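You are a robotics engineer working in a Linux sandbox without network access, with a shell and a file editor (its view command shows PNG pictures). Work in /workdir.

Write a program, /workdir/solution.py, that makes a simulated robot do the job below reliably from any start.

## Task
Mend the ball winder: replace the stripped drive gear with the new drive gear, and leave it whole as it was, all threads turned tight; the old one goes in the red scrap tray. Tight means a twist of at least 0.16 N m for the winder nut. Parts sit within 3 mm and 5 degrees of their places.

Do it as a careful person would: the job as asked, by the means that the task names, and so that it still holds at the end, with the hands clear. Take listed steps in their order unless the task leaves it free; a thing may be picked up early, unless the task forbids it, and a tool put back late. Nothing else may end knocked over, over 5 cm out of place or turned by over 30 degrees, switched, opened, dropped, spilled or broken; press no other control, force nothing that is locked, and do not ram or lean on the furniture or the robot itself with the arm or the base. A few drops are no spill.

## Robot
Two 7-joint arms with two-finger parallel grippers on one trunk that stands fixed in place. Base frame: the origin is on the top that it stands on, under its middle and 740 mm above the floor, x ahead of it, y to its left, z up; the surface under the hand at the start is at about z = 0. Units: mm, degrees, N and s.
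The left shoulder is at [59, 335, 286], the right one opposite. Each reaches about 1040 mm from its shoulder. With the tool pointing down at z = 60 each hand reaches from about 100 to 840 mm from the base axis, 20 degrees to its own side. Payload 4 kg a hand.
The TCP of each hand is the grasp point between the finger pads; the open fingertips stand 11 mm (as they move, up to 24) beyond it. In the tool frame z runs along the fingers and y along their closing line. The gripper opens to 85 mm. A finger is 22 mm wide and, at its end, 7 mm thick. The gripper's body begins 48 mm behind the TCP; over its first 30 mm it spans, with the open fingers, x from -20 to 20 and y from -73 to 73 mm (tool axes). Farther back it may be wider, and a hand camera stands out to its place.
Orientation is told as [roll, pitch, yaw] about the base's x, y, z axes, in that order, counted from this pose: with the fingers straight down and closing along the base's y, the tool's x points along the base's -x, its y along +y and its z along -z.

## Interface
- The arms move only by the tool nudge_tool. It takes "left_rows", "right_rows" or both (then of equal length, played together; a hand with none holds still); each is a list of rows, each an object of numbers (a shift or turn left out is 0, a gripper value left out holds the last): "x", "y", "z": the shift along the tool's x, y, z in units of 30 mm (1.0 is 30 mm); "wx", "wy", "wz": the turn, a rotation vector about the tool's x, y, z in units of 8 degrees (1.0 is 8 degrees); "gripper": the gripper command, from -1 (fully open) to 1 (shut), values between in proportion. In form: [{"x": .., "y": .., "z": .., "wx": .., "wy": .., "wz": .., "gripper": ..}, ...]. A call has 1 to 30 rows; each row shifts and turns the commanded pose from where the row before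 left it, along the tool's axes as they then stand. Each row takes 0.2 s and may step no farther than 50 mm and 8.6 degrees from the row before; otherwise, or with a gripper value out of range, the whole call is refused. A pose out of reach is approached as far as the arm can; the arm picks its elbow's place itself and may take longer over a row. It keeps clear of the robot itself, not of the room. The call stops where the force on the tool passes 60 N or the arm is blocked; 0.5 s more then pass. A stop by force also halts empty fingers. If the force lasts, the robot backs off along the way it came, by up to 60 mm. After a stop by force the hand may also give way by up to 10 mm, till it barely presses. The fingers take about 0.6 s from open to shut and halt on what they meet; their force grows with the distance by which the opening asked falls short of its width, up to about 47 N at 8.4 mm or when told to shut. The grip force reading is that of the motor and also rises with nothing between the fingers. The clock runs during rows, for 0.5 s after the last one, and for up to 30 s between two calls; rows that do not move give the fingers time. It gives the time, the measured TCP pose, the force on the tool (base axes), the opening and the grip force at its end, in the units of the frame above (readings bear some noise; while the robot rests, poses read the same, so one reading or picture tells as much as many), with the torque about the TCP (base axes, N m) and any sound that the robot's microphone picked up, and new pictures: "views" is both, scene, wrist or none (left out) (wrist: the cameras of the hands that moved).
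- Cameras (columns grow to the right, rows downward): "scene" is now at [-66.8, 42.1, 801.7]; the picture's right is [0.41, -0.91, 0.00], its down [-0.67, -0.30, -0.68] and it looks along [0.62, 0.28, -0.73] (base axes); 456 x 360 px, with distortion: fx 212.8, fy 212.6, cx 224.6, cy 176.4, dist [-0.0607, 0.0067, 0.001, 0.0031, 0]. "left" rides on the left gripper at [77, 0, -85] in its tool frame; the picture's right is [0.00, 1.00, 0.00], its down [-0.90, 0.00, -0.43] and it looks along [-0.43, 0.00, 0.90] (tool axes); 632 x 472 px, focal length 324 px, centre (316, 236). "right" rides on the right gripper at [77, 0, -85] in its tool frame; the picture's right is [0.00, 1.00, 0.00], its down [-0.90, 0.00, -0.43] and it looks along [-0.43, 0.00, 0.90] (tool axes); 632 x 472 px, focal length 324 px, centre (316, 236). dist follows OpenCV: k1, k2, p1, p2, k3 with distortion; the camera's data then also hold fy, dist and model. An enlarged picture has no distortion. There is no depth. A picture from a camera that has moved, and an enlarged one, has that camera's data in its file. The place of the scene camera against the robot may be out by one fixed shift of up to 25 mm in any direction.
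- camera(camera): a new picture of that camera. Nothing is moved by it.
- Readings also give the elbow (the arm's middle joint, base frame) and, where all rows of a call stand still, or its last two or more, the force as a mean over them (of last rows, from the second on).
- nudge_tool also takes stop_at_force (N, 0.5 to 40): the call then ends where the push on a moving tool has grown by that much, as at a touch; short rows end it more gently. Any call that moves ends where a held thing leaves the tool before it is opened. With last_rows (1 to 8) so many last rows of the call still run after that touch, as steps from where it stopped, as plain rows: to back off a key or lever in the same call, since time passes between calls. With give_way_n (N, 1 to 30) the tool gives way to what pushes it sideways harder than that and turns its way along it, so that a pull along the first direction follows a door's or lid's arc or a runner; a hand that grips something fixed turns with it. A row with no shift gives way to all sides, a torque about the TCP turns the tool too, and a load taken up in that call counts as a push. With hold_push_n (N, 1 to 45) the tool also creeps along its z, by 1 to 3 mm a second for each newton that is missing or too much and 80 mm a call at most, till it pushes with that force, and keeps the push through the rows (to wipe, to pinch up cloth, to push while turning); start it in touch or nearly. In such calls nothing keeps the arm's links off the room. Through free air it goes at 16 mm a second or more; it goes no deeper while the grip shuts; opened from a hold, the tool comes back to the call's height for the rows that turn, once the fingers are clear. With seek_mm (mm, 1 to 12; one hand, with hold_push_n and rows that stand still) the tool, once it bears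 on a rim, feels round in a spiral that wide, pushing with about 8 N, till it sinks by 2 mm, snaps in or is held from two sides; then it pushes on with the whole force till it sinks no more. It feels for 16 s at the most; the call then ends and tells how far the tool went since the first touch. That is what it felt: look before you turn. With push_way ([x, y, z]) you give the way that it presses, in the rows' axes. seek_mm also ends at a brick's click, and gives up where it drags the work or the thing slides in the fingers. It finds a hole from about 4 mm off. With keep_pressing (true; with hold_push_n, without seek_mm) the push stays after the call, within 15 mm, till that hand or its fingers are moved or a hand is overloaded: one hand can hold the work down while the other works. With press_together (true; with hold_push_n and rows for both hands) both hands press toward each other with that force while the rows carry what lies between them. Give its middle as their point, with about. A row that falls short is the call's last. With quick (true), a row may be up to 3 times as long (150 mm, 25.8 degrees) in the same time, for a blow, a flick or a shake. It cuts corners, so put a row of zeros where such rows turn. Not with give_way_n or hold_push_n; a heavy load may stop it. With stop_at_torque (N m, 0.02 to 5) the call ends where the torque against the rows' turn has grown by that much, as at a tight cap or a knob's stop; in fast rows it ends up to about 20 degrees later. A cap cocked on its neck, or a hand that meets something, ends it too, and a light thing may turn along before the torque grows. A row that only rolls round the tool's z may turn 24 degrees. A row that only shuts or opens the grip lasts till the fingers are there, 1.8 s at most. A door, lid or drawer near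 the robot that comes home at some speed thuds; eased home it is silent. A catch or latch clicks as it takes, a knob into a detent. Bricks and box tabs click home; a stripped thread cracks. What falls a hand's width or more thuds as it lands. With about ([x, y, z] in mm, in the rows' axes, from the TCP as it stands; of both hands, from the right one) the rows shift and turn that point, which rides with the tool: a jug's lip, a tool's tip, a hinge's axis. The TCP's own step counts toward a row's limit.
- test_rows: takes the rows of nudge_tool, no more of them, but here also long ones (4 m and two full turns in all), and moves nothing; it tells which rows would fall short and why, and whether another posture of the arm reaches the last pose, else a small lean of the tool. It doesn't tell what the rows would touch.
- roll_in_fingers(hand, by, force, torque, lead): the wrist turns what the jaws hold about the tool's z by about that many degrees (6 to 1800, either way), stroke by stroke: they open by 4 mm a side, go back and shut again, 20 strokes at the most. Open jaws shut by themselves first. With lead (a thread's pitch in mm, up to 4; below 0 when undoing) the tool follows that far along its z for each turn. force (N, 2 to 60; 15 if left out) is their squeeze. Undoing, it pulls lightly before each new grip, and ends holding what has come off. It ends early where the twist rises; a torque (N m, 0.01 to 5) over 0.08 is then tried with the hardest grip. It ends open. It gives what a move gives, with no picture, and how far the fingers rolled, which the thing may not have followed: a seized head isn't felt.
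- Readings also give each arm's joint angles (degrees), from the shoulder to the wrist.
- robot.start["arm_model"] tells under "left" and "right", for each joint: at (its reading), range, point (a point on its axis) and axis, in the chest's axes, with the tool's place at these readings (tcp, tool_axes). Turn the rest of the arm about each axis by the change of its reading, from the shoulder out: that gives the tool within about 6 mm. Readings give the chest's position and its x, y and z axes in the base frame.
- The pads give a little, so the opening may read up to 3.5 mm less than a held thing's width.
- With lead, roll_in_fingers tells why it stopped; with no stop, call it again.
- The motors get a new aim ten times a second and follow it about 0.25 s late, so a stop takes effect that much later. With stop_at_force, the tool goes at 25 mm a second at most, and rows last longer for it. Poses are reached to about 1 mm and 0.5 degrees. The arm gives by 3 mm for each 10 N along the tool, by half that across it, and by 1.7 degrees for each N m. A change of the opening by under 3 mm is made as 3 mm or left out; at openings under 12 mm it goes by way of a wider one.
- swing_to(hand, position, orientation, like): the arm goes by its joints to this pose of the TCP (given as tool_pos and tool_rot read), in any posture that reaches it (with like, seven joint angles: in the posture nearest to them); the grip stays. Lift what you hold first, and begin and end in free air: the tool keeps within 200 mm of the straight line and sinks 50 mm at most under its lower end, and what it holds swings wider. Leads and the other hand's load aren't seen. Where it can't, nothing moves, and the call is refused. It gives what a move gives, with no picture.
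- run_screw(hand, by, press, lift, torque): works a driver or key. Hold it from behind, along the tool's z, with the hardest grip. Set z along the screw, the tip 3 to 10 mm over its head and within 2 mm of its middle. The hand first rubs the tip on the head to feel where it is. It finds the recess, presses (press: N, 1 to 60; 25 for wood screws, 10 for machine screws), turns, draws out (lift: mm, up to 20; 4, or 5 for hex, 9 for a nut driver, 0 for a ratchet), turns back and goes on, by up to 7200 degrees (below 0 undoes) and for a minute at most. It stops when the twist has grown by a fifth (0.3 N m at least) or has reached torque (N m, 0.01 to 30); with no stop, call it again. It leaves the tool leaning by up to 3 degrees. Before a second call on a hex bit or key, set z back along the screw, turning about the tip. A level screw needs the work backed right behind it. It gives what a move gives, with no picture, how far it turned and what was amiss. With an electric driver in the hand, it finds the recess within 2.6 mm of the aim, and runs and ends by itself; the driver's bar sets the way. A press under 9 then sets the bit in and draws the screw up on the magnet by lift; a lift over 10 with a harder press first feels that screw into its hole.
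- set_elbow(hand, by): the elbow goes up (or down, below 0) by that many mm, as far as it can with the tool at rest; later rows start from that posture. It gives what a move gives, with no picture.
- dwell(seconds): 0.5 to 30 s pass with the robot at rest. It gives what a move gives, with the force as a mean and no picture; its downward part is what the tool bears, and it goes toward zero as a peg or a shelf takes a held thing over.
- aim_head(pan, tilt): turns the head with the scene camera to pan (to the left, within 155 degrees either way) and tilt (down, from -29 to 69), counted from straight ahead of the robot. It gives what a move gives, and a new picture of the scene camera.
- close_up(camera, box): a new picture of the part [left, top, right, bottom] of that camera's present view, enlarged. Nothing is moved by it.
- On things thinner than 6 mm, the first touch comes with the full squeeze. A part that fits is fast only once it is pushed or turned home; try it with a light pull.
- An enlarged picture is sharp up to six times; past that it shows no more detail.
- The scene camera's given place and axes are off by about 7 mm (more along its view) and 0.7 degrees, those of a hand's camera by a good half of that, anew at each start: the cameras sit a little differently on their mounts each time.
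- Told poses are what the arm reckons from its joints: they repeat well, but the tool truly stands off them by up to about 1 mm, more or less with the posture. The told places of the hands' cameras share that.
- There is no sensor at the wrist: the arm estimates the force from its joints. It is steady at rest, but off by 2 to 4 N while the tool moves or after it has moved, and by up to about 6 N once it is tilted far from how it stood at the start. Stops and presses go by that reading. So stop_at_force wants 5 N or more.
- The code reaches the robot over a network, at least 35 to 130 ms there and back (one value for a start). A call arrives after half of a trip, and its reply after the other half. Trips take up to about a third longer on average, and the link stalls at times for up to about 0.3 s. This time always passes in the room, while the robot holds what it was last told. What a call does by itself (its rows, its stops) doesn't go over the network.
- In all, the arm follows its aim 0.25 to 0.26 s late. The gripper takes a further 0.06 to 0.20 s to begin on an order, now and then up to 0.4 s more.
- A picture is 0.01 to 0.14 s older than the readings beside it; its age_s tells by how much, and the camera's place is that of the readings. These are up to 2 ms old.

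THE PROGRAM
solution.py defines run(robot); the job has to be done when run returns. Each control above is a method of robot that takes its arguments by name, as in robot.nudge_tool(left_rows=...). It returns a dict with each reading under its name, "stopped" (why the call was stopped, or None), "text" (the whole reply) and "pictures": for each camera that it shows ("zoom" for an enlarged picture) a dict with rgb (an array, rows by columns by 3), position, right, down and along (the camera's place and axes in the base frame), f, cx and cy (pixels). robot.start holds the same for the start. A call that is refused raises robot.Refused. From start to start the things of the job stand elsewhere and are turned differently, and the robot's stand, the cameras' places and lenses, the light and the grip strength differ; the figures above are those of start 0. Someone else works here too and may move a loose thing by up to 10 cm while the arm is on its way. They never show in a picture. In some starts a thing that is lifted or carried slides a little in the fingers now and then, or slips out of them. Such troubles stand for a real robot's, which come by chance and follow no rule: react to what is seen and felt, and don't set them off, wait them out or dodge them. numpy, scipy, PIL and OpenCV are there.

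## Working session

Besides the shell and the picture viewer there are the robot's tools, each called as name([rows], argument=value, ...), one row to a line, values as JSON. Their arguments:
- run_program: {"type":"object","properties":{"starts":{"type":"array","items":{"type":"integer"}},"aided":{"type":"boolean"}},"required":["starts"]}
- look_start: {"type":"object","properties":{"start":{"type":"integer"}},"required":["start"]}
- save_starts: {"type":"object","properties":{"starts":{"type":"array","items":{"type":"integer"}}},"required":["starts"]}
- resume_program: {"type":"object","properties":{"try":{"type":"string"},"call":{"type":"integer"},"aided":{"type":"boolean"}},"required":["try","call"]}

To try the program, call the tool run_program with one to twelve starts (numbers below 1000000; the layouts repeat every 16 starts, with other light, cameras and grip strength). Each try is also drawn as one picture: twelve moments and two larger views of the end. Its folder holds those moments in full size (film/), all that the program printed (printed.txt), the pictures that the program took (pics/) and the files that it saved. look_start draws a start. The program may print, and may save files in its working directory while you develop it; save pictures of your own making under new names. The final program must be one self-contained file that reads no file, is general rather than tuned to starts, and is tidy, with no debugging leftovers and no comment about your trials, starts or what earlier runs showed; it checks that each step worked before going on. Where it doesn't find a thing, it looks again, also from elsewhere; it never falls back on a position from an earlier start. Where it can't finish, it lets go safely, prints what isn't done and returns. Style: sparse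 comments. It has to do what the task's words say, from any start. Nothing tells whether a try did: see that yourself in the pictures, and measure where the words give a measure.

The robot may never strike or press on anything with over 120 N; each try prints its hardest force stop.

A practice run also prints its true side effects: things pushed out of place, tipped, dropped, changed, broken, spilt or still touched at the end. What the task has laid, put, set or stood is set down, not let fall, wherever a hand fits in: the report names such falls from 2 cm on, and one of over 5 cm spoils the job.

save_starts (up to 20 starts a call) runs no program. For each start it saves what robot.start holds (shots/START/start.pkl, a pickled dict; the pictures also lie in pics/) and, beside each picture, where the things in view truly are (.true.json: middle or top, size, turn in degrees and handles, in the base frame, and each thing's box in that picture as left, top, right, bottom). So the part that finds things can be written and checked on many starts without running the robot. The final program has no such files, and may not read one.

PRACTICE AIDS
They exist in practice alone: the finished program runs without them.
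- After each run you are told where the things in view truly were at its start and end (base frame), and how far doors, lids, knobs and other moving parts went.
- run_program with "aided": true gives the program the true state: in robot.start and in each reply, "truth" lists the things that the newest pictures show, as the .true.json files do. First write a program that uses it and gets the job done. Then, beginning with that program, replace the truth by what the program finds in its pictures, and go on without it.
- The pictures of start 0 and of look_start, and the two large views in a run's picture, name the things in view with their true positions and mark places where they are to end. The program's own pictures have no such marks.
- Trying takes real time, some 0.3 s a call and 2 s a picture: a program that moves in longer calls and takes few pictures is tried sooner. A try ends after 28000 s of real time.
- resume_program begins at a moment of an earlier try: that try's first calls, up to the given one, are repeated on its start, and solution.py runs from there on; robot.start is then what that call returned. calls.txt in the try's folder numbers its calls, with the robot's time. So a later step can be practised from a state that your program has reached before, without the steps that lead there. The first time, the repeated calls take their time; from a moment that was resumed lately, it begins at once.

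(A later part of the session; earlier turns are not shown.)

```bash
        arm, b = self.arm, self.bench
        tool = goal @ inv(b.grip)
        slow, start = shifted(tool, UP * min(gentle_from, arm.pose[2, 3] - tool[2, 3])), arm.pose
        poses = arm.line(start, slow, 3.5) if start[2, 3] > slow[2, 3] + 0.5 else []
        if not arm.follow(poses + arm.line(slow, shifted(tool, -UP), 1.4), stop_at_force=force):
            gap = arm.pose[2, 3] - tool[2, 3]
            arm.rise(1.0)
            return gap
        return arm.pose[2, 3] - tool[2, 3]

    def free_places(self, part):
        """Places on the mat with room for a part, the nearest to its usual one first."""
        b = self.bench
        heights, points = b.heights(20, part), part.points(200)
        spots = np.mgrid[-380:381:15, 90:216:10].reshape(2, -1).T
        tried = []
        for x, y in sorted(spots, key=lambda spot: np.linalg.norm(spot - part.park)):
            T = b.home @ pose((x, y, 0))
            at = carry(T, points)
            if not any(near(T, other, 25, 1) for other in tried) and b.on_board(at, 3).all() and heights(at).max() < T[2, 3] + 1:
                tried.append(T)
                yield T

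    def park(self, part, goal):
        b = self.bench
        for _ in range(5):
            self.hover(part, goal, 14)
            views = b.look()
            known = b.track_held(views)
            if b.mat_is_free(part, goal, views[0]):
                self.arm.settle(shifted(goal, UP * 14) @ inv(b.grip), 1.5)
                if self.lower(goal, 4 if known else 14) < (3 if known else 14):
                    self.release()
                    part.T = b.flat(part.T)
                    return
            self.arm.rise(60)
            views = b.look()
            for other in b.others(part):
                if not other.mounted and not b.measure(other, views):
                    b.search(other, views)
            turn = b.home[:3, :3].T @ goal[:3, :3]
            goal = next((T @ pose(rot=turn) for T in self.free_places(part) if not near(T @ pose(rot=turn), goal, 30, 1)
                         and self.arm.reaches(T @ pose(rot=turn) @ inv(b.grip))), goal)
        raise Unfinished(f'there is no room to lay the {part.name} down')

    def tray_floor(self, part):
        return [self.bench.flat(self.bench.tray.T, 4)]

    def discard(self, part, goal):
        b = self.bench
        for _ in range(4):
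            self.hover(part, goal, 26)
            views = b.look()
            b.track_held(views)
            seen = b.measure(b.tray, views, 6)
            if not seen:
                self.find(b.tray)
            before, goal = goal, pose(self.tray_floor(part)[0][:3, 3], goal[:3, :3])
            if seen and near(before, goal, 10, 1):
                self.arm.settle(shifted(goal, UP * 26) @ inv(b.grip), 1.5)
                if self.lower(goal, 4) < 3:
                    self.release()
                    part.T = b.flat(part.T, 4)
                    return
                self.arm.rise(25)
        raise Hindered('the old gear does not go into the tray')

    def seat_of(self, part):
        b = self.bench
        if part is b.nut:
            return [shifted(b.base.T @ part.seat, UP * NUT_LOOSE)]
        driver = {b.crank: b.new, b.bobbin: b.pinion}.get(part)
        off = 0.0 if driver is None else wrap(yaw_of(driver.T) - yaw_of(b.base.T @ part.seat), 90)
        return [b.base.T @ part.seat @ upright((0, 0, 0), off)]

    def install(self, part, goal):
        arm, b = self.arm, self.bench
        turn = upright((0, 0, 0), 90 * round(yaw_of(inv(self.seat_of(part)[0]) @ goal) / 90))
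        entry = part.entry - (goal[2, 3] - b.base.T[2, 3])
        self.hover(part, goal, entry + part.clear - part.entry + 7)
        misses = iter([(0, 0), (1, 0), (-1, 0), (0, 1), (0, -1), (1.5, 1.5), (-1.5, -1.5), (1.5, -1.5), (-1.5, 1.5)])
        nudge = np.zeros(3)
        for _ in range(16):
            before = self.seat_of(part)[0] @ turn @ inv(b.grip)
            part.T = arm.pose @ b.grip
            views = b.look(*self.details(part))
            if not b.track_held(views):
                raise Hindered(f'the {part.name} sits askew in the fingers')
            b.track_winder(views)
            if part is b.new:
                turn = upright((0, 0, 0), 90 * round(yaw_of(inv(self.seat_of(part)[0]) @ part.T) / 90))
            goal = shifted(self.seat_of(part)[0] @ turn, nudge)
            tool = goal @ inv(b.grip)
            if b.touches(tool, int(part.width) + 10, part, margin=0.5) or not arm.reaches(tool):
                raise Hindered(f'the {part.name} has shifted too far in the fingers')
            height = max(part.T[2, 3] - goal[2, 3], entry + 3)
            if not near(tool, before, 3, 2):
                arm.settle(shifted(tool, UP * (height + 4)), 1.0)
                self.hover(part, goal, height)
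                continue
            arm.settle(shifted(tool, UP * height))
            if height < entry + 9 or arm.move(shifted(tool, UP * (entry + 2.5)), 4, stop_at_force=11):
                arm.settle(shifted(tool, UP * (entry + 2.5)))
                gap = self.lower(shifted(goal, UP * (entry - 4)), 10) + entry - 4
                if gap < entry - 3:
                    gap = self.lower(goal, 3, 14)
                if gap < 1.6:
                    self.release()
                    part.T, part.mounted = goal, True
                    return
            arm.rise(max(5.0, tool[2, 3] + entry + 6 - arm.pose[2, 3]), 4)
            miss = next(misses, None)
            if miss is None:
                break
            nudge = b.base.T[:3, :3] @ np.r_[miss, 0]
        raise Hindered(f'the {part.name} does not go onto the winder')

    def seated(self, part):
        b = self.bench
        seat = self.seat_of(part)[0]
        turn = abs(wrap(yaw_of(part.T) - yaw_of(seat), part.period))
        loose = part is b.nut
        return np.linalg.norm(part.T[:3, 3] - seat[:3, 3]) < 2.2 and tilt_of(part.T) < (8 if loose else 3.8) and (loose or turn < 4)

    def parked(self, part):
        return not part.mounted and tilt_of(part.T) < 3 and abs(part.T[2, 3] - self.bench.home[2, 3]) < 2.5

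    def in_tray(self, part):
        x, y, z = (inv(self.bench.tray.T) @ part.T)[:3, 3]
        return max(abs(x), abs(y)) < 16 and z < 7 and tilt_of(part.T) < 4

    def bring(self, part, goals, deliver, arrived):
        """Move a part until it is seen where it belongs."""
        b = self.bench
        for _ in range(7):
            try:
                deliver(part, self.pick(part, goals))
                if not b.measure(part, b.look(*self.details(part))):
                    self.find(part)
                if arrived(part):
                    return
            except (Slipped, Hindered) as trouble:
                print(f'{part.name}: {str(trouble) or "it slipped out"}; trying again')
                self.recover(part)
        raise Unfinished(f'the {part.name} could not be moved to its place')

    def recover(self, part):
        """Get the hand empty and clear, and find the part again."""
        arm, b = self.arm, self.bench
        try:
            if arm.holding:
                arm.rise(max(5.0, b.base.T[2, 3] + part.clear + 7 - (arm.pose @ b.grip)[2, 3]), 5, stop_at_force=16)
                now = arm.pose @ b.grip
                self.park(part, pose(next(self.free_places(part))[:3, 3], b.flat(now)[:3, :3]))
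                return
        except Slipped:
            pass
        fell = b.held is not None
        self.release()
        if fell:
            part.T = b.flat(part.T)
        self.find(part)

    # ---- the nut

    def over_nut(self):
        """Measure the nut from above; gives its height over the seat and the tool pose that turns it."""
        arm, b = self.arm, self.bench
        rot = hand_turn(yaw_of(b.crank.T) + 180)
        hold = pose(b.nut.T[:3, 3] + UP * (b.nut.floor + fingertip(b.nut.width)), rot)
        self.travel(shifted(hold, UP * 36))
        views = b.look(*self.details(b.nut))
        b.track_winder(views)
        seat = b.base.T @ b.nut.seat
        found = b.match(b.nut, [shifted(seat, UP * up) for up in (0, 3, NUT_LOOSE)], views, (0.3, 0.3, 4, 0.7, 0.7, 1), 3)
        if not b.convinces(b.nut, found, views):
            raise Hindered('the nut is not on its stud')
        b.nut.T = found.T
        return found.T[2, 3] - seat[2, 3], pose((*seat[:2, 3], found.T[2, 3] + b.nut.floor + fingertip(b.nut.width)), rot)

    def spin_nut(self, tool, strokes):
        """Turn the nut by strokes of a third of a turn; a negative number undoes it."""
        arm, b = self.arm, self.bench
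        way = float(np.sign(strokes))
        arm.jaws(b.nut.width + 9)
        arm.settle(shifted(tool, UP * (arm.pose[2, 3] - tool[2, 3])), 1.0)
        if not arm.move(tool, 5, stop_at_force=12):
            raise Hindered('the fingers met something on the way to the nut')
        tool = tool @ pose(rot=turned(UP * -60 * way))
        for k in range(0, abs(strokes), 2):
            arm.settle(shifted(tool, -UP * way * NUT_PITCH * k / 3), 0.6)
            squeeze = jaw_command(0 if way < 0 and k == 0 else b.nut.width - 6)
            stroke = [squeeze] + [{'wz': 3 * way}] * 5 + [jaw_command(b.nut.width + 9)] + [{'wz': -3 * way}] * 5
            if not arm.send(stroke * min(2, abs(strokes) - k)):
                raise Hindered('the hand was stopped while turning the nut')
        arm.move(arm.pose @ pose(rot=turned(UP * 60 * way)))
        arm.rise(30, 10)

    def undo_nut(self):
        for attempt in range(6):
            try:
                height, tool = self.over_nut()
                if attempt and height > NUT_LOOSE - 0.8:
                    return
                self.spin_nut(tool, -int(np.ceil((NUT_LOOSE - max(height, 0)) * 3 / NUT_PITCH + 2.5)))
            except Hindered as trouble:
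                print(f'nut: {trouble}; trying again')
                self.arm.jaws(44)
                self.arm.rise(30, 10)
        raise Unfinished('the nut does not come undone')

    def tighten_nut(self):
        arm, b = self.arm, self.bench
        tight = False
        for _ in range(7):
            height, tool = self.over_nut()
            if tight and height < 1.2:
                return
            if height > 1.2:
                self.spin_nut(tool, int((height - 0.3) * 3 / NUT_PITCH))
                continue
            arm.jaws(b.nut.width + 9)
            arm.settle(shifted(tool, UP * (arm.pose[2, 3] - tool[2, 3])), 1.0)
            if arm.move(tool, 5, stop_at_force=12):
                arm.settle(tool)
                for _ in range(4):
                    reply = arm.take(self.robot.roll_in_fingers(hand='left', by=540, force=15, lead=NUT_PITCH, torque=NUT_TORQUE))
                    tight = 'torque asked for' in (reply['stopped'] or '') and abs(reply['fingers rolled']) < 25
                    if tight:
                        break
            arm.rise(30, 10)
        raise Unfinished('the nut could not be tightened')

    # ---- all of it

    def take_off(self, part):
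        if part is self.bench.nut:
            self.undo_nut()
        self.bring(part, self.free_places, self.park, self.parked)

    def put_on(self, part):
        self.bring(part, self.seat_of, self.install, self.seated)
        if part is self.bench.nut:
            self.tighten_nut()

    def steps(self):
        b = self.bench
        stack = [b.bridge, b.crank, b.nut, b.bobbin]
        return ([('find the winder, the tray and the new gear', self.survey)]
                + [(f'take off the {p.name}', partial(self.take_off, p)) for p in stack[::-1]]
                + [('put the stripped gear in the tray', partial(self.bring, b.old, self.tray_floor, self.discard, self.in_tray))]
                + [(f'fit the {p.name}', partial(self.put_on, p)) for p in [b.new] + stack])

    def withdraw(self):
        """Set down whatever is held and take the hand clear."""
        arm, b = self.arm, self.bench
        if arm.holding:
            arm.rise(b.home[2, 3] - 5 - (arm.pose @ b.grip)[2, 3], 2.5, stop_at_force=10)
            self.release()
        elif arm.width < 44:
            arm.jaws(44)
        if arm.pose[2, 3] < 230:
            arm.rise(230 - arm.pose[2, 3])


def run(robot):
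    job = Job(robot)
    steps = job.steps()
    try:
        while steps:
            steps[0][1]()
            steps.pop(0)
        print('The winder is mended.')
    except (Unfinished, Hindered, Slipped, robot.Refused) as trouble:
        print(f'Stopped: {str(trouble) or "a part slipped out"}. Not done: {"; ".join(name for name, _ in steps)}.')
    try:
        job.withdraw()
    except Slipped:
        job.withdraw()
EOF
sed -i 's/^from functools import lru_cache/from functools import lru_cache, partial\nfrom itertools import islice/' src/a_geo.py
cat > dbg.py <<'EOF'

# ======== debug hooks
import pickle as _pk, time as _tm, traceback as _tb, os as _os
np.set_printoptions(precision=2,suppress=True,linewidth=220)
_S=dict(n=0,job=None,views=None,t0=_tm.process_time())
def _W(T):
    b=_S['job'].bench
    return twist_of(inv(b.home)@T) if b.home is not None else twist_of(T)
def _log(*a): print('%6.1f'%_S['job'].arm.reply['time'],*a,flush=True)
def _flush():
    if _S['views'] is None: return
    views,n,tool,width=_S['views']; _S['views']=None; b=_S['job'].bench; ims=[]
    sol=np.concatenate([hand_solids(width)[:-1]@inv(tool)]+[p.shape.solids@inv(p.T) for p in b.others()])
    cols=[(0,255,0),(255,0,255),(0,0,255),(255,255,0),(255,0,0),(255,128,0),(0,128,255),(0,0,255),(255,255,255)]
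    for v in views:
        im=v.rgb.astype(np.uint8)[:,:,::-1].copy()
        for c,p in zip(cols,b.parts):
            if p.T is None: continue
            for q in outline(p.shape,p.T,v,sol,6)[1]: cv2.circle(im,(int(q[0]*8),int(q[1]*8)),4,c,-1,cv2.LINE_AA,3)
        cv2.putText(im,'L%d'%n,(3,14),0,.5,(0,255,255)); ims.append(im)
    cv2.imwrite('L%03d.jpg'%n,np.hstack(ims))
def _wrap(cls,name,after=None,before=None):
    f=getattr(cls,name)
    def g(self,*a,**k):
        if before: before(self,*a,**k)
        r=f(self,*a,**k)
        if after: after(self,r,*a,**k)
        return r
    setattr(cls,name,g)
_wrap(Job,'__init__',after=lambda s,r,*a:_S.update(job=s))
def _look(s,views,*a):
    _S['n']+=1; _S['views']=(views,_S['n'],s.arm.pose,s.arm.width)
    _pk.dump(dict(views=[dict(rgb=v.rgb.astype(np.uint8),f=v.f,cx=v.centre[0]+.5,cy=v.centre[1]+.5,camera=v.camera) for v in views],reply={k:v for k,v in s.arm.reply.items() if k!='pictures'},
        parts={p.name:(p.T,p.mounted,p.seat) for p in s.parts},home=s.home,correction=s.correction,light=(s.light.mat,s.light.doubt),held=s.held and s.held.name,grip=s.grip),open('L%03d.pkl'%_S['n'],'wb'))
    _log('LOOK L%d'%_S['n'],_W(s.arm.pose)[:3],'roll %.0f'%s.arm.roll(s.arm.pose),'slack %.0f'%s.arm.slack(s.arm.pose),'cpu %.1f'%(_tm.process_time()-_S['t0']))
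_wrap(Bench,'look',after=_look,before=lambda s,*a:_flush())
_wrap(Arm,'send',before=lambda s,*a,**k:_flush())
def _take(s,reply):
    if reply['stopped'] or 'short' in reply['text'] or reply.get('sound'):
        print('%6.1f'%reply['time'],'   STOP',reply['stopped'],reply.get('sound',''),'F',reply['left_ft_force'],'g',reply['left_grip_width'],reply.get('fingers rolled',''),[l for l in reply['text'].split('\n') if 'short' in l])
_wrap(Arm,'take',before=_take)
def _truth(p):
    t=_S['job'].arm.reply.get('truth'); t=t['things'] if isinstance(t,dict) else t
    for x in t or []:
        if x['name'].endswith(p.name) and 'centre' in x and p.T is not None:
            sk=p.shape.skin[:,:3]; c=carry(p.T,(sk.min(0)+sk.max(0))/2)
            return 'ERR %s yaw %.1f tilt %s'%(_S['job'].bench.home[:3,:3].T@(c-x['centre']),wrap(yaw_of(p.T)+180-x['yaw'],p.period),x['tilt'])
    return ''
def _conv(s,r,part,found,views):
    _log('   conv',part.name,r,'score %.2f seen %.0f'%(found.score,found.seen),'paint %.2f share %.2f'%paint_match(part.shape,found.T,views[0],s.blockers(part),s.light),_W(found.T))
_wrap(Bench,'convinces',after=_conv)
_wrap(Bench,'measure',after=lambda s,r,p,*a,**k:_log('   measure',p.name,r,_W(p.T),_truth(p)))
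_wrap(Bench,'search',after=lambda s,r,p,*a:_log('   search',p.name,r,_truth(p)))
_fit=fit
def fit(*a,**k):
    r=_fit(*a,**k); _S['best']=max(_S.get('best',0),r.score); _S['last']=r; return r
_wrap(Bench,'track_winder',after=lambda s,r,*a:_log('   winder',r,'%.2f %.0f'%(_S['last'].score,_S['last'].seen),_W(s.base.T)))
_wrap(Bench,'track_held',before=lambda s,*a:_S.update(g=s.grip,best=0),after=lambda s,r,*a:_log('   held',s.held.name,r,'%.2f'%_S['best'],'change',twist_of(s.grip@inv(_S['g']))[3:],(s.grip-_S['g'])[:3,3],_truth(s.held)))
_wrap(Bench,'calibrate',after=lambda s,r,*a:_log('   calibrate',r,twist_of(s.correction),twist_of(s.home)))
_wrap(Bench,'find_winder',before=lambda s,*a:_S.update(best=0),after=lambda s,r,*a:_log('   find_winder',r,'%.2f'%_S['best']))
_wrap(Bench,'sample_mat',after=lambda s,r,*a:_log('   mat',s.light.mat))
_wrap(Bench,'mat_is_free',after=lambda s,r,*a:r or _log('   mat NOT free'))
_ag=agreement
def agreement(*a):
    r=_ag(*a); _S.setdefault('ag',[]).append(r); return r
_wrap(Bench,'square_up',before=lambda s,*a:_S.update(ag=[]),after=lambda s,r,*a:_log('   square',(np.array(_S['ag'])*100).astype(int)))
_wrap(Job,'plan',after=lambda s,r,p,*a:_log('   plan',p.name,'lean %.0f'%(180-tilt_of(r[0])),'rolls %.0f %.0f'%(s.arm.roll(p.T@r[0]),s.arm.roll(r[1]@r[0])),'end',_W(r[1])))
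_wrap(Job,'lower',after=lambda s,r,*a,**k:_log('   lower gap %.1f'%r,'F',s.arm.reply['left_ft_force'],'lateral',(inv(a[0])@s.arm.pose@s.bench.grip)[:2,3]))
_wrap(Job,'over_nut',after=lambda s,r:_log('   nut height %.2f'%r[0]))
for _n in ('pick','park','install','discard','recover','find','take_off','put_on'):
    _wrap(Job,_n,before=lambda s,p,*a,_n=_n:_log(_n.upper(),p.name))
_wrap(Job,'spin_nut',before=lambda s,t,n:_log('SPIN',n))
_wrap(Job,'release',before=lambda s:_log('   release width',s.arm.reply['left_grip_width']))
_run=run
def run(robot):
    try: _run(robot)
    except Exception: _tb.print_exc(file=__import__('sys').stdout)
    _flush()
EOF
cat > build.sh <<'EOF'
#!/bin/bash
cd /workdir; cat src/[a-z]_*.py > solution.py
for a in "$@"; do cat $a.py >> solution.py; done
python3 -m py_compile solution.py && wc -l solution.py
EOF
chmod +x build.sh; ./build.sh dbg
cat > /tmp/t4.py <<'EOF'
exec(open('/workdir/dev.py').read())
class R: pass
for s in range(16):
    r=R(); r.start=pickle.load(open(f'/workdir/shots/{s}/start.pkl','rb'))
    t=time.time(); j=Job(r); 
    sp=list(islice(j.bobbin_spots(),1)); g=j.arm.gaze(sp[0]-UP*50,400,j.arm.azimuth(sp[0])-180,20)
    print(s,time.time()-t,sp,j.arm.span,j.arm.wrist,g[:3,3],180-tilt_of(g),len(j.arm.line(j.arm.pose,g)))
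EOF
python3 /tmp/t4.py
```

```text
1448 solution.py
0 0.23293733596801758 [array([711.37, 500.19, 100.  ])] 735.2416334212264 309.50008077543373 [647.67 484.79 343.03] 20.0 24
1 0.22652459144592285 [array([729.97, 508.73, 100.  ])] 735.1879424869071 309.50006462034867 [666.86 493.17 343.06] 20.0 24
2 0.21556329727172852 [array([720.61, 494.98, 100.  ])] 735.2209536998739 309.50027463638867 [657.85 480.62 344.45] 20.0 24
3 0.2205507755279541 [array([785.97, 494.7 , 100.  ])] 735.3101772697895 309.50008077543373 [723.88 481.3  343.45] 19.99999999999997 24
4 0.22335410118103027 [array([732.58, 495.51, 100.  ])] 735.2892593615379 309.50027463638867 [669.51 480.41 343.1 ] 20.0 24
5 0.22823810577392578 [array([723.13, 507.67, 100.  ])] 735.2135861705692 309.50003231017604 [659.96 492.39 343.37] 20.0 24
6 0.2147655487060547 [array([720.86, 503.54, 100.  ])] 735.2920185241253 309.50003231017604 [658.49 487.84 343.1 ] 20.0 24
7 0.2189638614654541 [array([730.49, 509.14, 100.  ])] 735.2684395978937 309.50003231017604 [666.96 493.21 343.23] 20.0 24
8 0.22667551040649414 [array([726.84, 500.34, 100.  ])] 735.1485591430337 309.50247171872473 [664.04 484.26 343.31] 20.0 24
9 0.22208452224731445 [array([727.35, 508.94, 100.  ])] 735.3550993155304 309.50042003202515 [664.29 493.97 343.09] 20.0 24
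10 0.22503066062927246 [array([687.58, 534.01, 100.  ])] 735.1768245084293 309.50105007899407 [627.1  514.89 343.52] 20.0 23
11 0.21812653541564941 [array([757.19, 495.13, 100.  ])] 735.2194520334294 309.5004038769578 [695.07 480.66 343.71] 19.99999999999997 24
12 0.23224234580993652 [array([727.34, 505.99, 100.  ])] 735.242172559058 309.50051696241155 [664.05 489.66 343.33] 20.00000000000003 24
13 0.21573281288146973 [array([782.15, 488.01, 100.  ])] 735.1786257711759 309.50008077543373 [720.17 474.76 343.45] 20.0 24
14 0.21494531631469727 [array([731.93, 496.74, 100.  ])] 735.1650575091369 309.50006462034867 [669.68 480.75 343.56] 20.0 24
15 0.21853995323181152 [array([728.12, 509.04, 100.  ])] 735.2251747071593 309.50093699373514 [665.98 493.47 343.75] 20.0 24
```

```bash
cd /workdir && wc -l src/*.py dbg.py && cat build.sh && cat src/a_geo.py src/b_parts.py
```

```text
  182 src/a_geo.py
   88 src/b_parts.py
  223 src/c_see.py
  125 src/d_arm.py
  255 src/e_bench.py
  497 src/f_job.py
   78 dbg.py
 1448 total
#!/bin/bash
cd /workdir; cat src/[a-z]_*.py > solution.py
for a in "$@"; do cat $a.py >> solution.py; done
python3 -m py_compile solution.py && wc -l solution.py
"""Replace the ball winder's drive gear with the left arm, guided by its hand camera."""
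from functools import lru_cache, partial
from itertools import islice

import cv2
import numpy as np
from scipy import ndimage
from scipy.optimize import least_squares
from scipy.spatial import ConvexHull
from scipy.spatial.transform import Rotation

UP = np.array([0.0, 0.0, 1.0])
TOOL_DOWN = np.diag([-1.0, 1.0, -1.0])


# ---------------------------------------------------------------- poses

def unit(v):
    return v / np.maximum(np.linalg.norm(v, axis=-1, keepdims=True), 1e-9)


def wrap(angle, period=360.0):
    return (angle + period / 2) % period - period / 2


def pose(at=(0, 0, 0), rot=np.eye(3)):
    T = np.eye(4)
    T[:3, :3], T[:3, 3] = rot, at
    return T


def turned(rotvec):
    return Rotation.from_rotvec(rotvec, degrees=True).as_matrix()


def turn_of(rot):
    return Rotation.from_matrix(rot).as_rotvec(degrees=True)


def upright(at, yaw=0.0):
    return pose(at, turned(UP * yaw))


def heading(v):
    return np.degrees(np.arctan2(v[1], v[0]))


def yaw_of(T):
    return heading(T[:3, 0])


def tilt_of(T):
    return np.degrees(np.arccos(np.clip(T[2, 2], -1, 1)))


def inv(T):
    return pose(-T[:3, :3].T @ T[:3, 3], T[:3, :3].T)


def carry(T, points):
    return np.asarray(points, float) @ T[:3, :3].T + T[:3, 3]


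def shifted(T, by):
    return pose(T[:3, 3] + by, T[:3, :3])


def apart(A, B):
    """Distance and angle between two poses."""
    return np.linalg.norm(A[:3, 3] - B[:3, 3]), np.linalg.norm(turn_of(A[:3, :3].T @ B[:3, :3]))


def near(A, B, distance, angle):
    return bool(np.all(np.array(apart(A, B)) < (distance, angle)))


def twist(x):
    return pose(x[:3], turned(x[3:]))


def twist_of(T):
    return np.r_[T[:3, 3], turn_of(T[:3, :3])]


# ---------------------------------------------------------------- shapes

def circle(radius, sides=48):
    a = np.arange(sides) * 2 * np.pi / sides
    return radius * np.c_[np.cos(a), np.sin(a)]


def rectangle(length, width):
    return np.array([[1, -1], [1, 1], [-1, 1], [-1, -1]]) * [length / 2, width / 2]


def toothed(count, root, tip, root_width, tip_width, phase=0.0):
    tooth = np.array([[root, -root_width / 2], [tip, -tip_width / 2], [tip, tip_width / 2], [root, root_width / 2]])
    return np.concatenate([tooth @ turned(UP * (k + phase) * 360 / count)[:2, :2].T for k in range(count)])


def hull_planes(points, count=18):
    planes = np.unique(ConvexHull(points).equations.round(4), axis=0)
    return planes[np.arange(count) % len(planes)]


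class Shape:
    """Sampled edges to match in pictures, convex solids that hide them, and coloured surface points."""

    def __init__(self):
        self.edges = np.zeros((0, 14))
        self.solids = np.zeros((0, 18, 4))
        self.skin = np.zeros((0, 6))
        self.paint = np.zeros(0, int)

    @staticmethod
    def edge(a, b, n1, n2, bevel=0.0):
        length = np.linalg.norm(b - a)
        n = int(np.ceil(length / 1.5))
        at = a + np.outer((np.arange(n) + 0.5) / n, b - a) - bevel * (n1 + n2) / (1 + n1 @ n2)
        return np.c_[at, np.tile(np.r_[(b - a) / length, n1, n2, bevel, length / n], (n, 1))]

    def loft(self, outline, layers, at=(0, 0), paint=-1, bevel=0.0, core=None, edges='all'):
        """Stack `outline` at the given (z, scale) layers; edges is 'all', 'top', 'hole' or 'none'."""
        rings = np.array([np.c_[outline * s + at, np.full(len(outline), z)] for z, s in layers])
        ahead = np.roll(rings, -1, axis=1)
        faces = unit(np.cross((ahead - rings)[:-1], rings[1:] - rings[:-1])) * (-1 if edges == 'hole' else 1)
        caps = np.broadcast_to(UP, (1,) + faces.shape[1:])
        normals = np.concatenate([-caps, faces, caps])
        found = [self.edges]
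        for k in {'all': range(len(rings)), 'none': []}.get(edges, [len(rings) - 1]):
            for i in range(len(outline)):
                found.append(self.edge(rings[k, i], ahead[k, i], normals[k, i], normals[k + 1, i], bevel))
                if k and edges == 'all':
                    found.append(self.edge(rings[k - 1, i], rings[k, i], faces[k - 1, i - 1], faces[k - 1, i], bevel))
        self.edges = np.concatenate(found)
        if edges != 'hole':
            self.fill(outline if core is None else core, layers, at, paint)
        return self

    def fill(self, outline, layers, at, paint):
        coarse = outline[::max(1, len(outline) // 16)]
        rings = [np.c_[coarse * s + at, np.full(len(coarse), z)] for z, s in layers]
        skin = []
        for low, high in zip(rings, rings[1:]):
            self.solids = np.concatenate([self.solids, [hull_planes(np.r_[low, high])]])
            for a, b, c, d in zip(low, np.roll(low, -1, 0), high, np.roll(high, -1, 0)):
                s, t = (g.reshape(-1, 1) for g in np.meshgrid(steps(b - a), steps(c - a)))
                points = (a + s * (b - a)) * (1 - t) + (c + s * (d - c)) * t
                skin.append(np.c_[points, np.tile(unit(np.cross(b - a, c - a)), (len(points), 1))])
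        for ring, side in ((rings[0], -1), (rings[-1], 1)):
            low, span = ring.min(0), np.ptp(ring, axis=0)
            s, t = (g.ravel() for g in np.meshgrid(steps(span[0]), steps(span[1])))
            points = low + np.c_[s, t, s] * span
            inside = np.all(np.cross(np.roll(ring, -1, 0) - ring, points[:, None] - ring)[..., 2] >= 0, axis=1)
            skin.append(np.c_[points, np.tile(UP * side, (len(points), 1))][inside])
        skin = np.concatenate(skin)
        self.skin = np.r_[self.skin, skin]
        self.paint = np.r_[self.paint, np.full(len(skin), paint)]

    def block(self, size, z0, z1, **style):
        return self.loft(rectangle(*size), [(z0, 1), (z1, 1)], **style)

    def round(self, *profile, **style):
        return self.loft(circle(1.0), profile, **style)

    def hole(self, outline, z, **style):
        return self.loft(outline, [(z - 1, 1), (z, 1)], edges='hole', **style)

    def join(self, other, T):
        R = T[:3, :3]
        e = other.edges
        self.edges = np.r_[self.edges, np.c_[carry(T, e[:, :3]), (e[:, 3:12].reshape(-1, 3, 3) @ R.T).reshape(-1, 9), e[:, 12:]]]
        self.solids = np.r_[self.solids, other.solids @ inv(T)]
        self.skin = np.r_[self.skin, np.c_[carry(T, other.skin[:, :3]), other.skin[:, 3:] @ R.T]]
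        self.paint = np.r_[self.paint, other.paint]
        return self


def steps(span, pitch=4.0):
    n = max(1, int(np.ceil(np.linalg.norm(span) / pitch)))
    return (np.arange(n) + 0.5) / n


MAT, TEAL, RED, YELLOW, WHITE, WOOD, BROWN, BRASS = range(8)
GEAR_X, PINION_X, POST_X = -30.0, 70.0, 125.0


def base_shape():
    s = Shape().block((289.8, 120), 5.6, 17.7, paint=WOOD, bevel=2.1)
    for x in (-POST_X, POST_X):
        s.block((18.1, 42), 17.7, 39.9, at=(x, 0), bevel=1.1)
        s.round((40, 4), (49.7, 4), (51.1, 2.85), at=(x, 0))
    s.round((17.7, 14.8), (19.9, 14.8), at=(GEAR_X, 0))
    s.round((20, 4), (66.7, 4), at=(GEAR_X, 0)).round((66.7, 2.9), (79.3, 2.9), (80.8, 2), at=(GEAR_X, 0))
    for corner in rectangle(274, 104):
        s.block((36, 36), 0, 13, at=corner, edges='none')
    return s.block((4, 4), 18, 97, at=(132, -45), edges='none').block((22, 22), 97, 119, at=(132, -45), edges='none')


def pinion_shape():
    s = Shape().loft(toothed(20, 22, 27.25, 4.64, 2.4, 0.5), [(0, 1), (10, 1)], core=circle(25), edges='top')
    return s.round((10, 8.95), (33.5, 8.95)).loft(rectangle(10, 10), [(34, 1), (63, 1), (65, 0.6)])


def square_shape():
    return Shape().loft(rectangle(16, 16), [(34, 1), (44.7, 1), (46, 0.85)])


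def gear_shape(paint):
    s = square_shape().hole(circle(4.1), 46).round((10, 11.9), (33.25, 11.9), (34, 11.3), paint=paint)
    return s.loft(toothed(60, 72.23, 77.35, 5.13, 2.42), [(0, 1), (10, 1)], paint=paint, core=circle(75), edges='top')


def bridge_shape():
    s = Shape().block((276, 41.8), 0, 12, paint=BROWN, bevel=0.8)
    for x, radius in ((-POST_X, 4.3), (GEAR_X, 12.7), (PINION_X, 9.8), (POST_X, 4.3)):
        s.hole(circle(radius), 12, at=(x, 0), bevel=0.8)
    return s


def crank_shape():
    s = Shape().block((76, 30), 0, 11.8, at=(-22, 0), paint=WOOD, bevel=0.5).hole(rectangle(16.7, 16.7), 11.8, bevel=0.5)
    return s.round((12, 4.7), (16, 6), (21.6, 8.8), (41.5, 8.85), (44.3, 6.3), (46, 2.5), at=(-50, 0), paint=BROWN)


def nut_shape():
    s = Shape().round((0, 8), (5, 8), edges='none')
    return s.round((5, 13.83), (15, 13.83), paint=BRASS).hole(circle(3.2), 15)


def bobbin_shape():
    s = Shape().round((0, 36), (6, 36), (9, 19.85), (69.7, 17.45), (75, 15.1), paint=TEAL)
    return s.hole(rectangle(29, 1.65), 75).hole(rectangle(1.65, 29), 75)


def tray_shape():
    s = Shape().block((180, 180), 0, 4, paint=RED, edges='none')
    for size, at in (((170, 3), (0, 93.5)), ((170, 3), (0, -93.5)), ((3, 170), (93.5, 0)), ((3, 170), (-93.5, 0))):
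        s.block(size, 0, 22, at=at, paint=RED, bevel=0.8, edges='top')
    return s


def fingertip(width):
    return np.sqrt(57.5 ** 2 - (width / 2 - 5.7) ** 2) - 33


def hand_pieces(width):
    """Corner points of convex pieces that cover the hand, in the tool frame; the last one is the camera."""
    tip, half = fingertip(width), width / 2
    pieces = [[(x, y, z) for x, y in circle(radius, 8) for z in span] for radius, span in ((41, (-150, -64)), (55, (-320, -150)))]
    for side in (-1, 1):
        for depth, corners in ((11, ((half, tip), (half + 8, tip), (half + 8, tip - 40), (half, tip - 40))),
                               (13, ((half + 6, tip - 10), (half + 15, tip - 14), (half + 21, tip - 42), (half + 6, tip - 42))),
                               (20, ((half - 1, tip - 44), (half + 22, tip - 43), (half + 34, -55), (72, -75), (55, -100), (5, -85)))):
            pieces.append([(x, side * y, z) for x in (-depth, depth) for y, z in corners])
    pieces.append([(x, y, z) for x in (30, 100) for y in (-26, 26) for z in (-125, -68)])
    return [np.array(piece, float) for piece in pieces]


@lru_cache(maxsize=None)
def hand_solids(width):
    return np.array([hull_planes(piece) for piece in hand_pieces(width)])


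@lru_cache(maxsize=None)
def hand_points(width):
    share = np.linspace(0, 1, 5)[:, None, None, None]
    points = [(piece * share + piece[:, None] * (1 - share)).reshape(-1, 3) for piece in hand_pieces(width)]
    return np.unique(np.concatenate(points).round(), axis=0)
```

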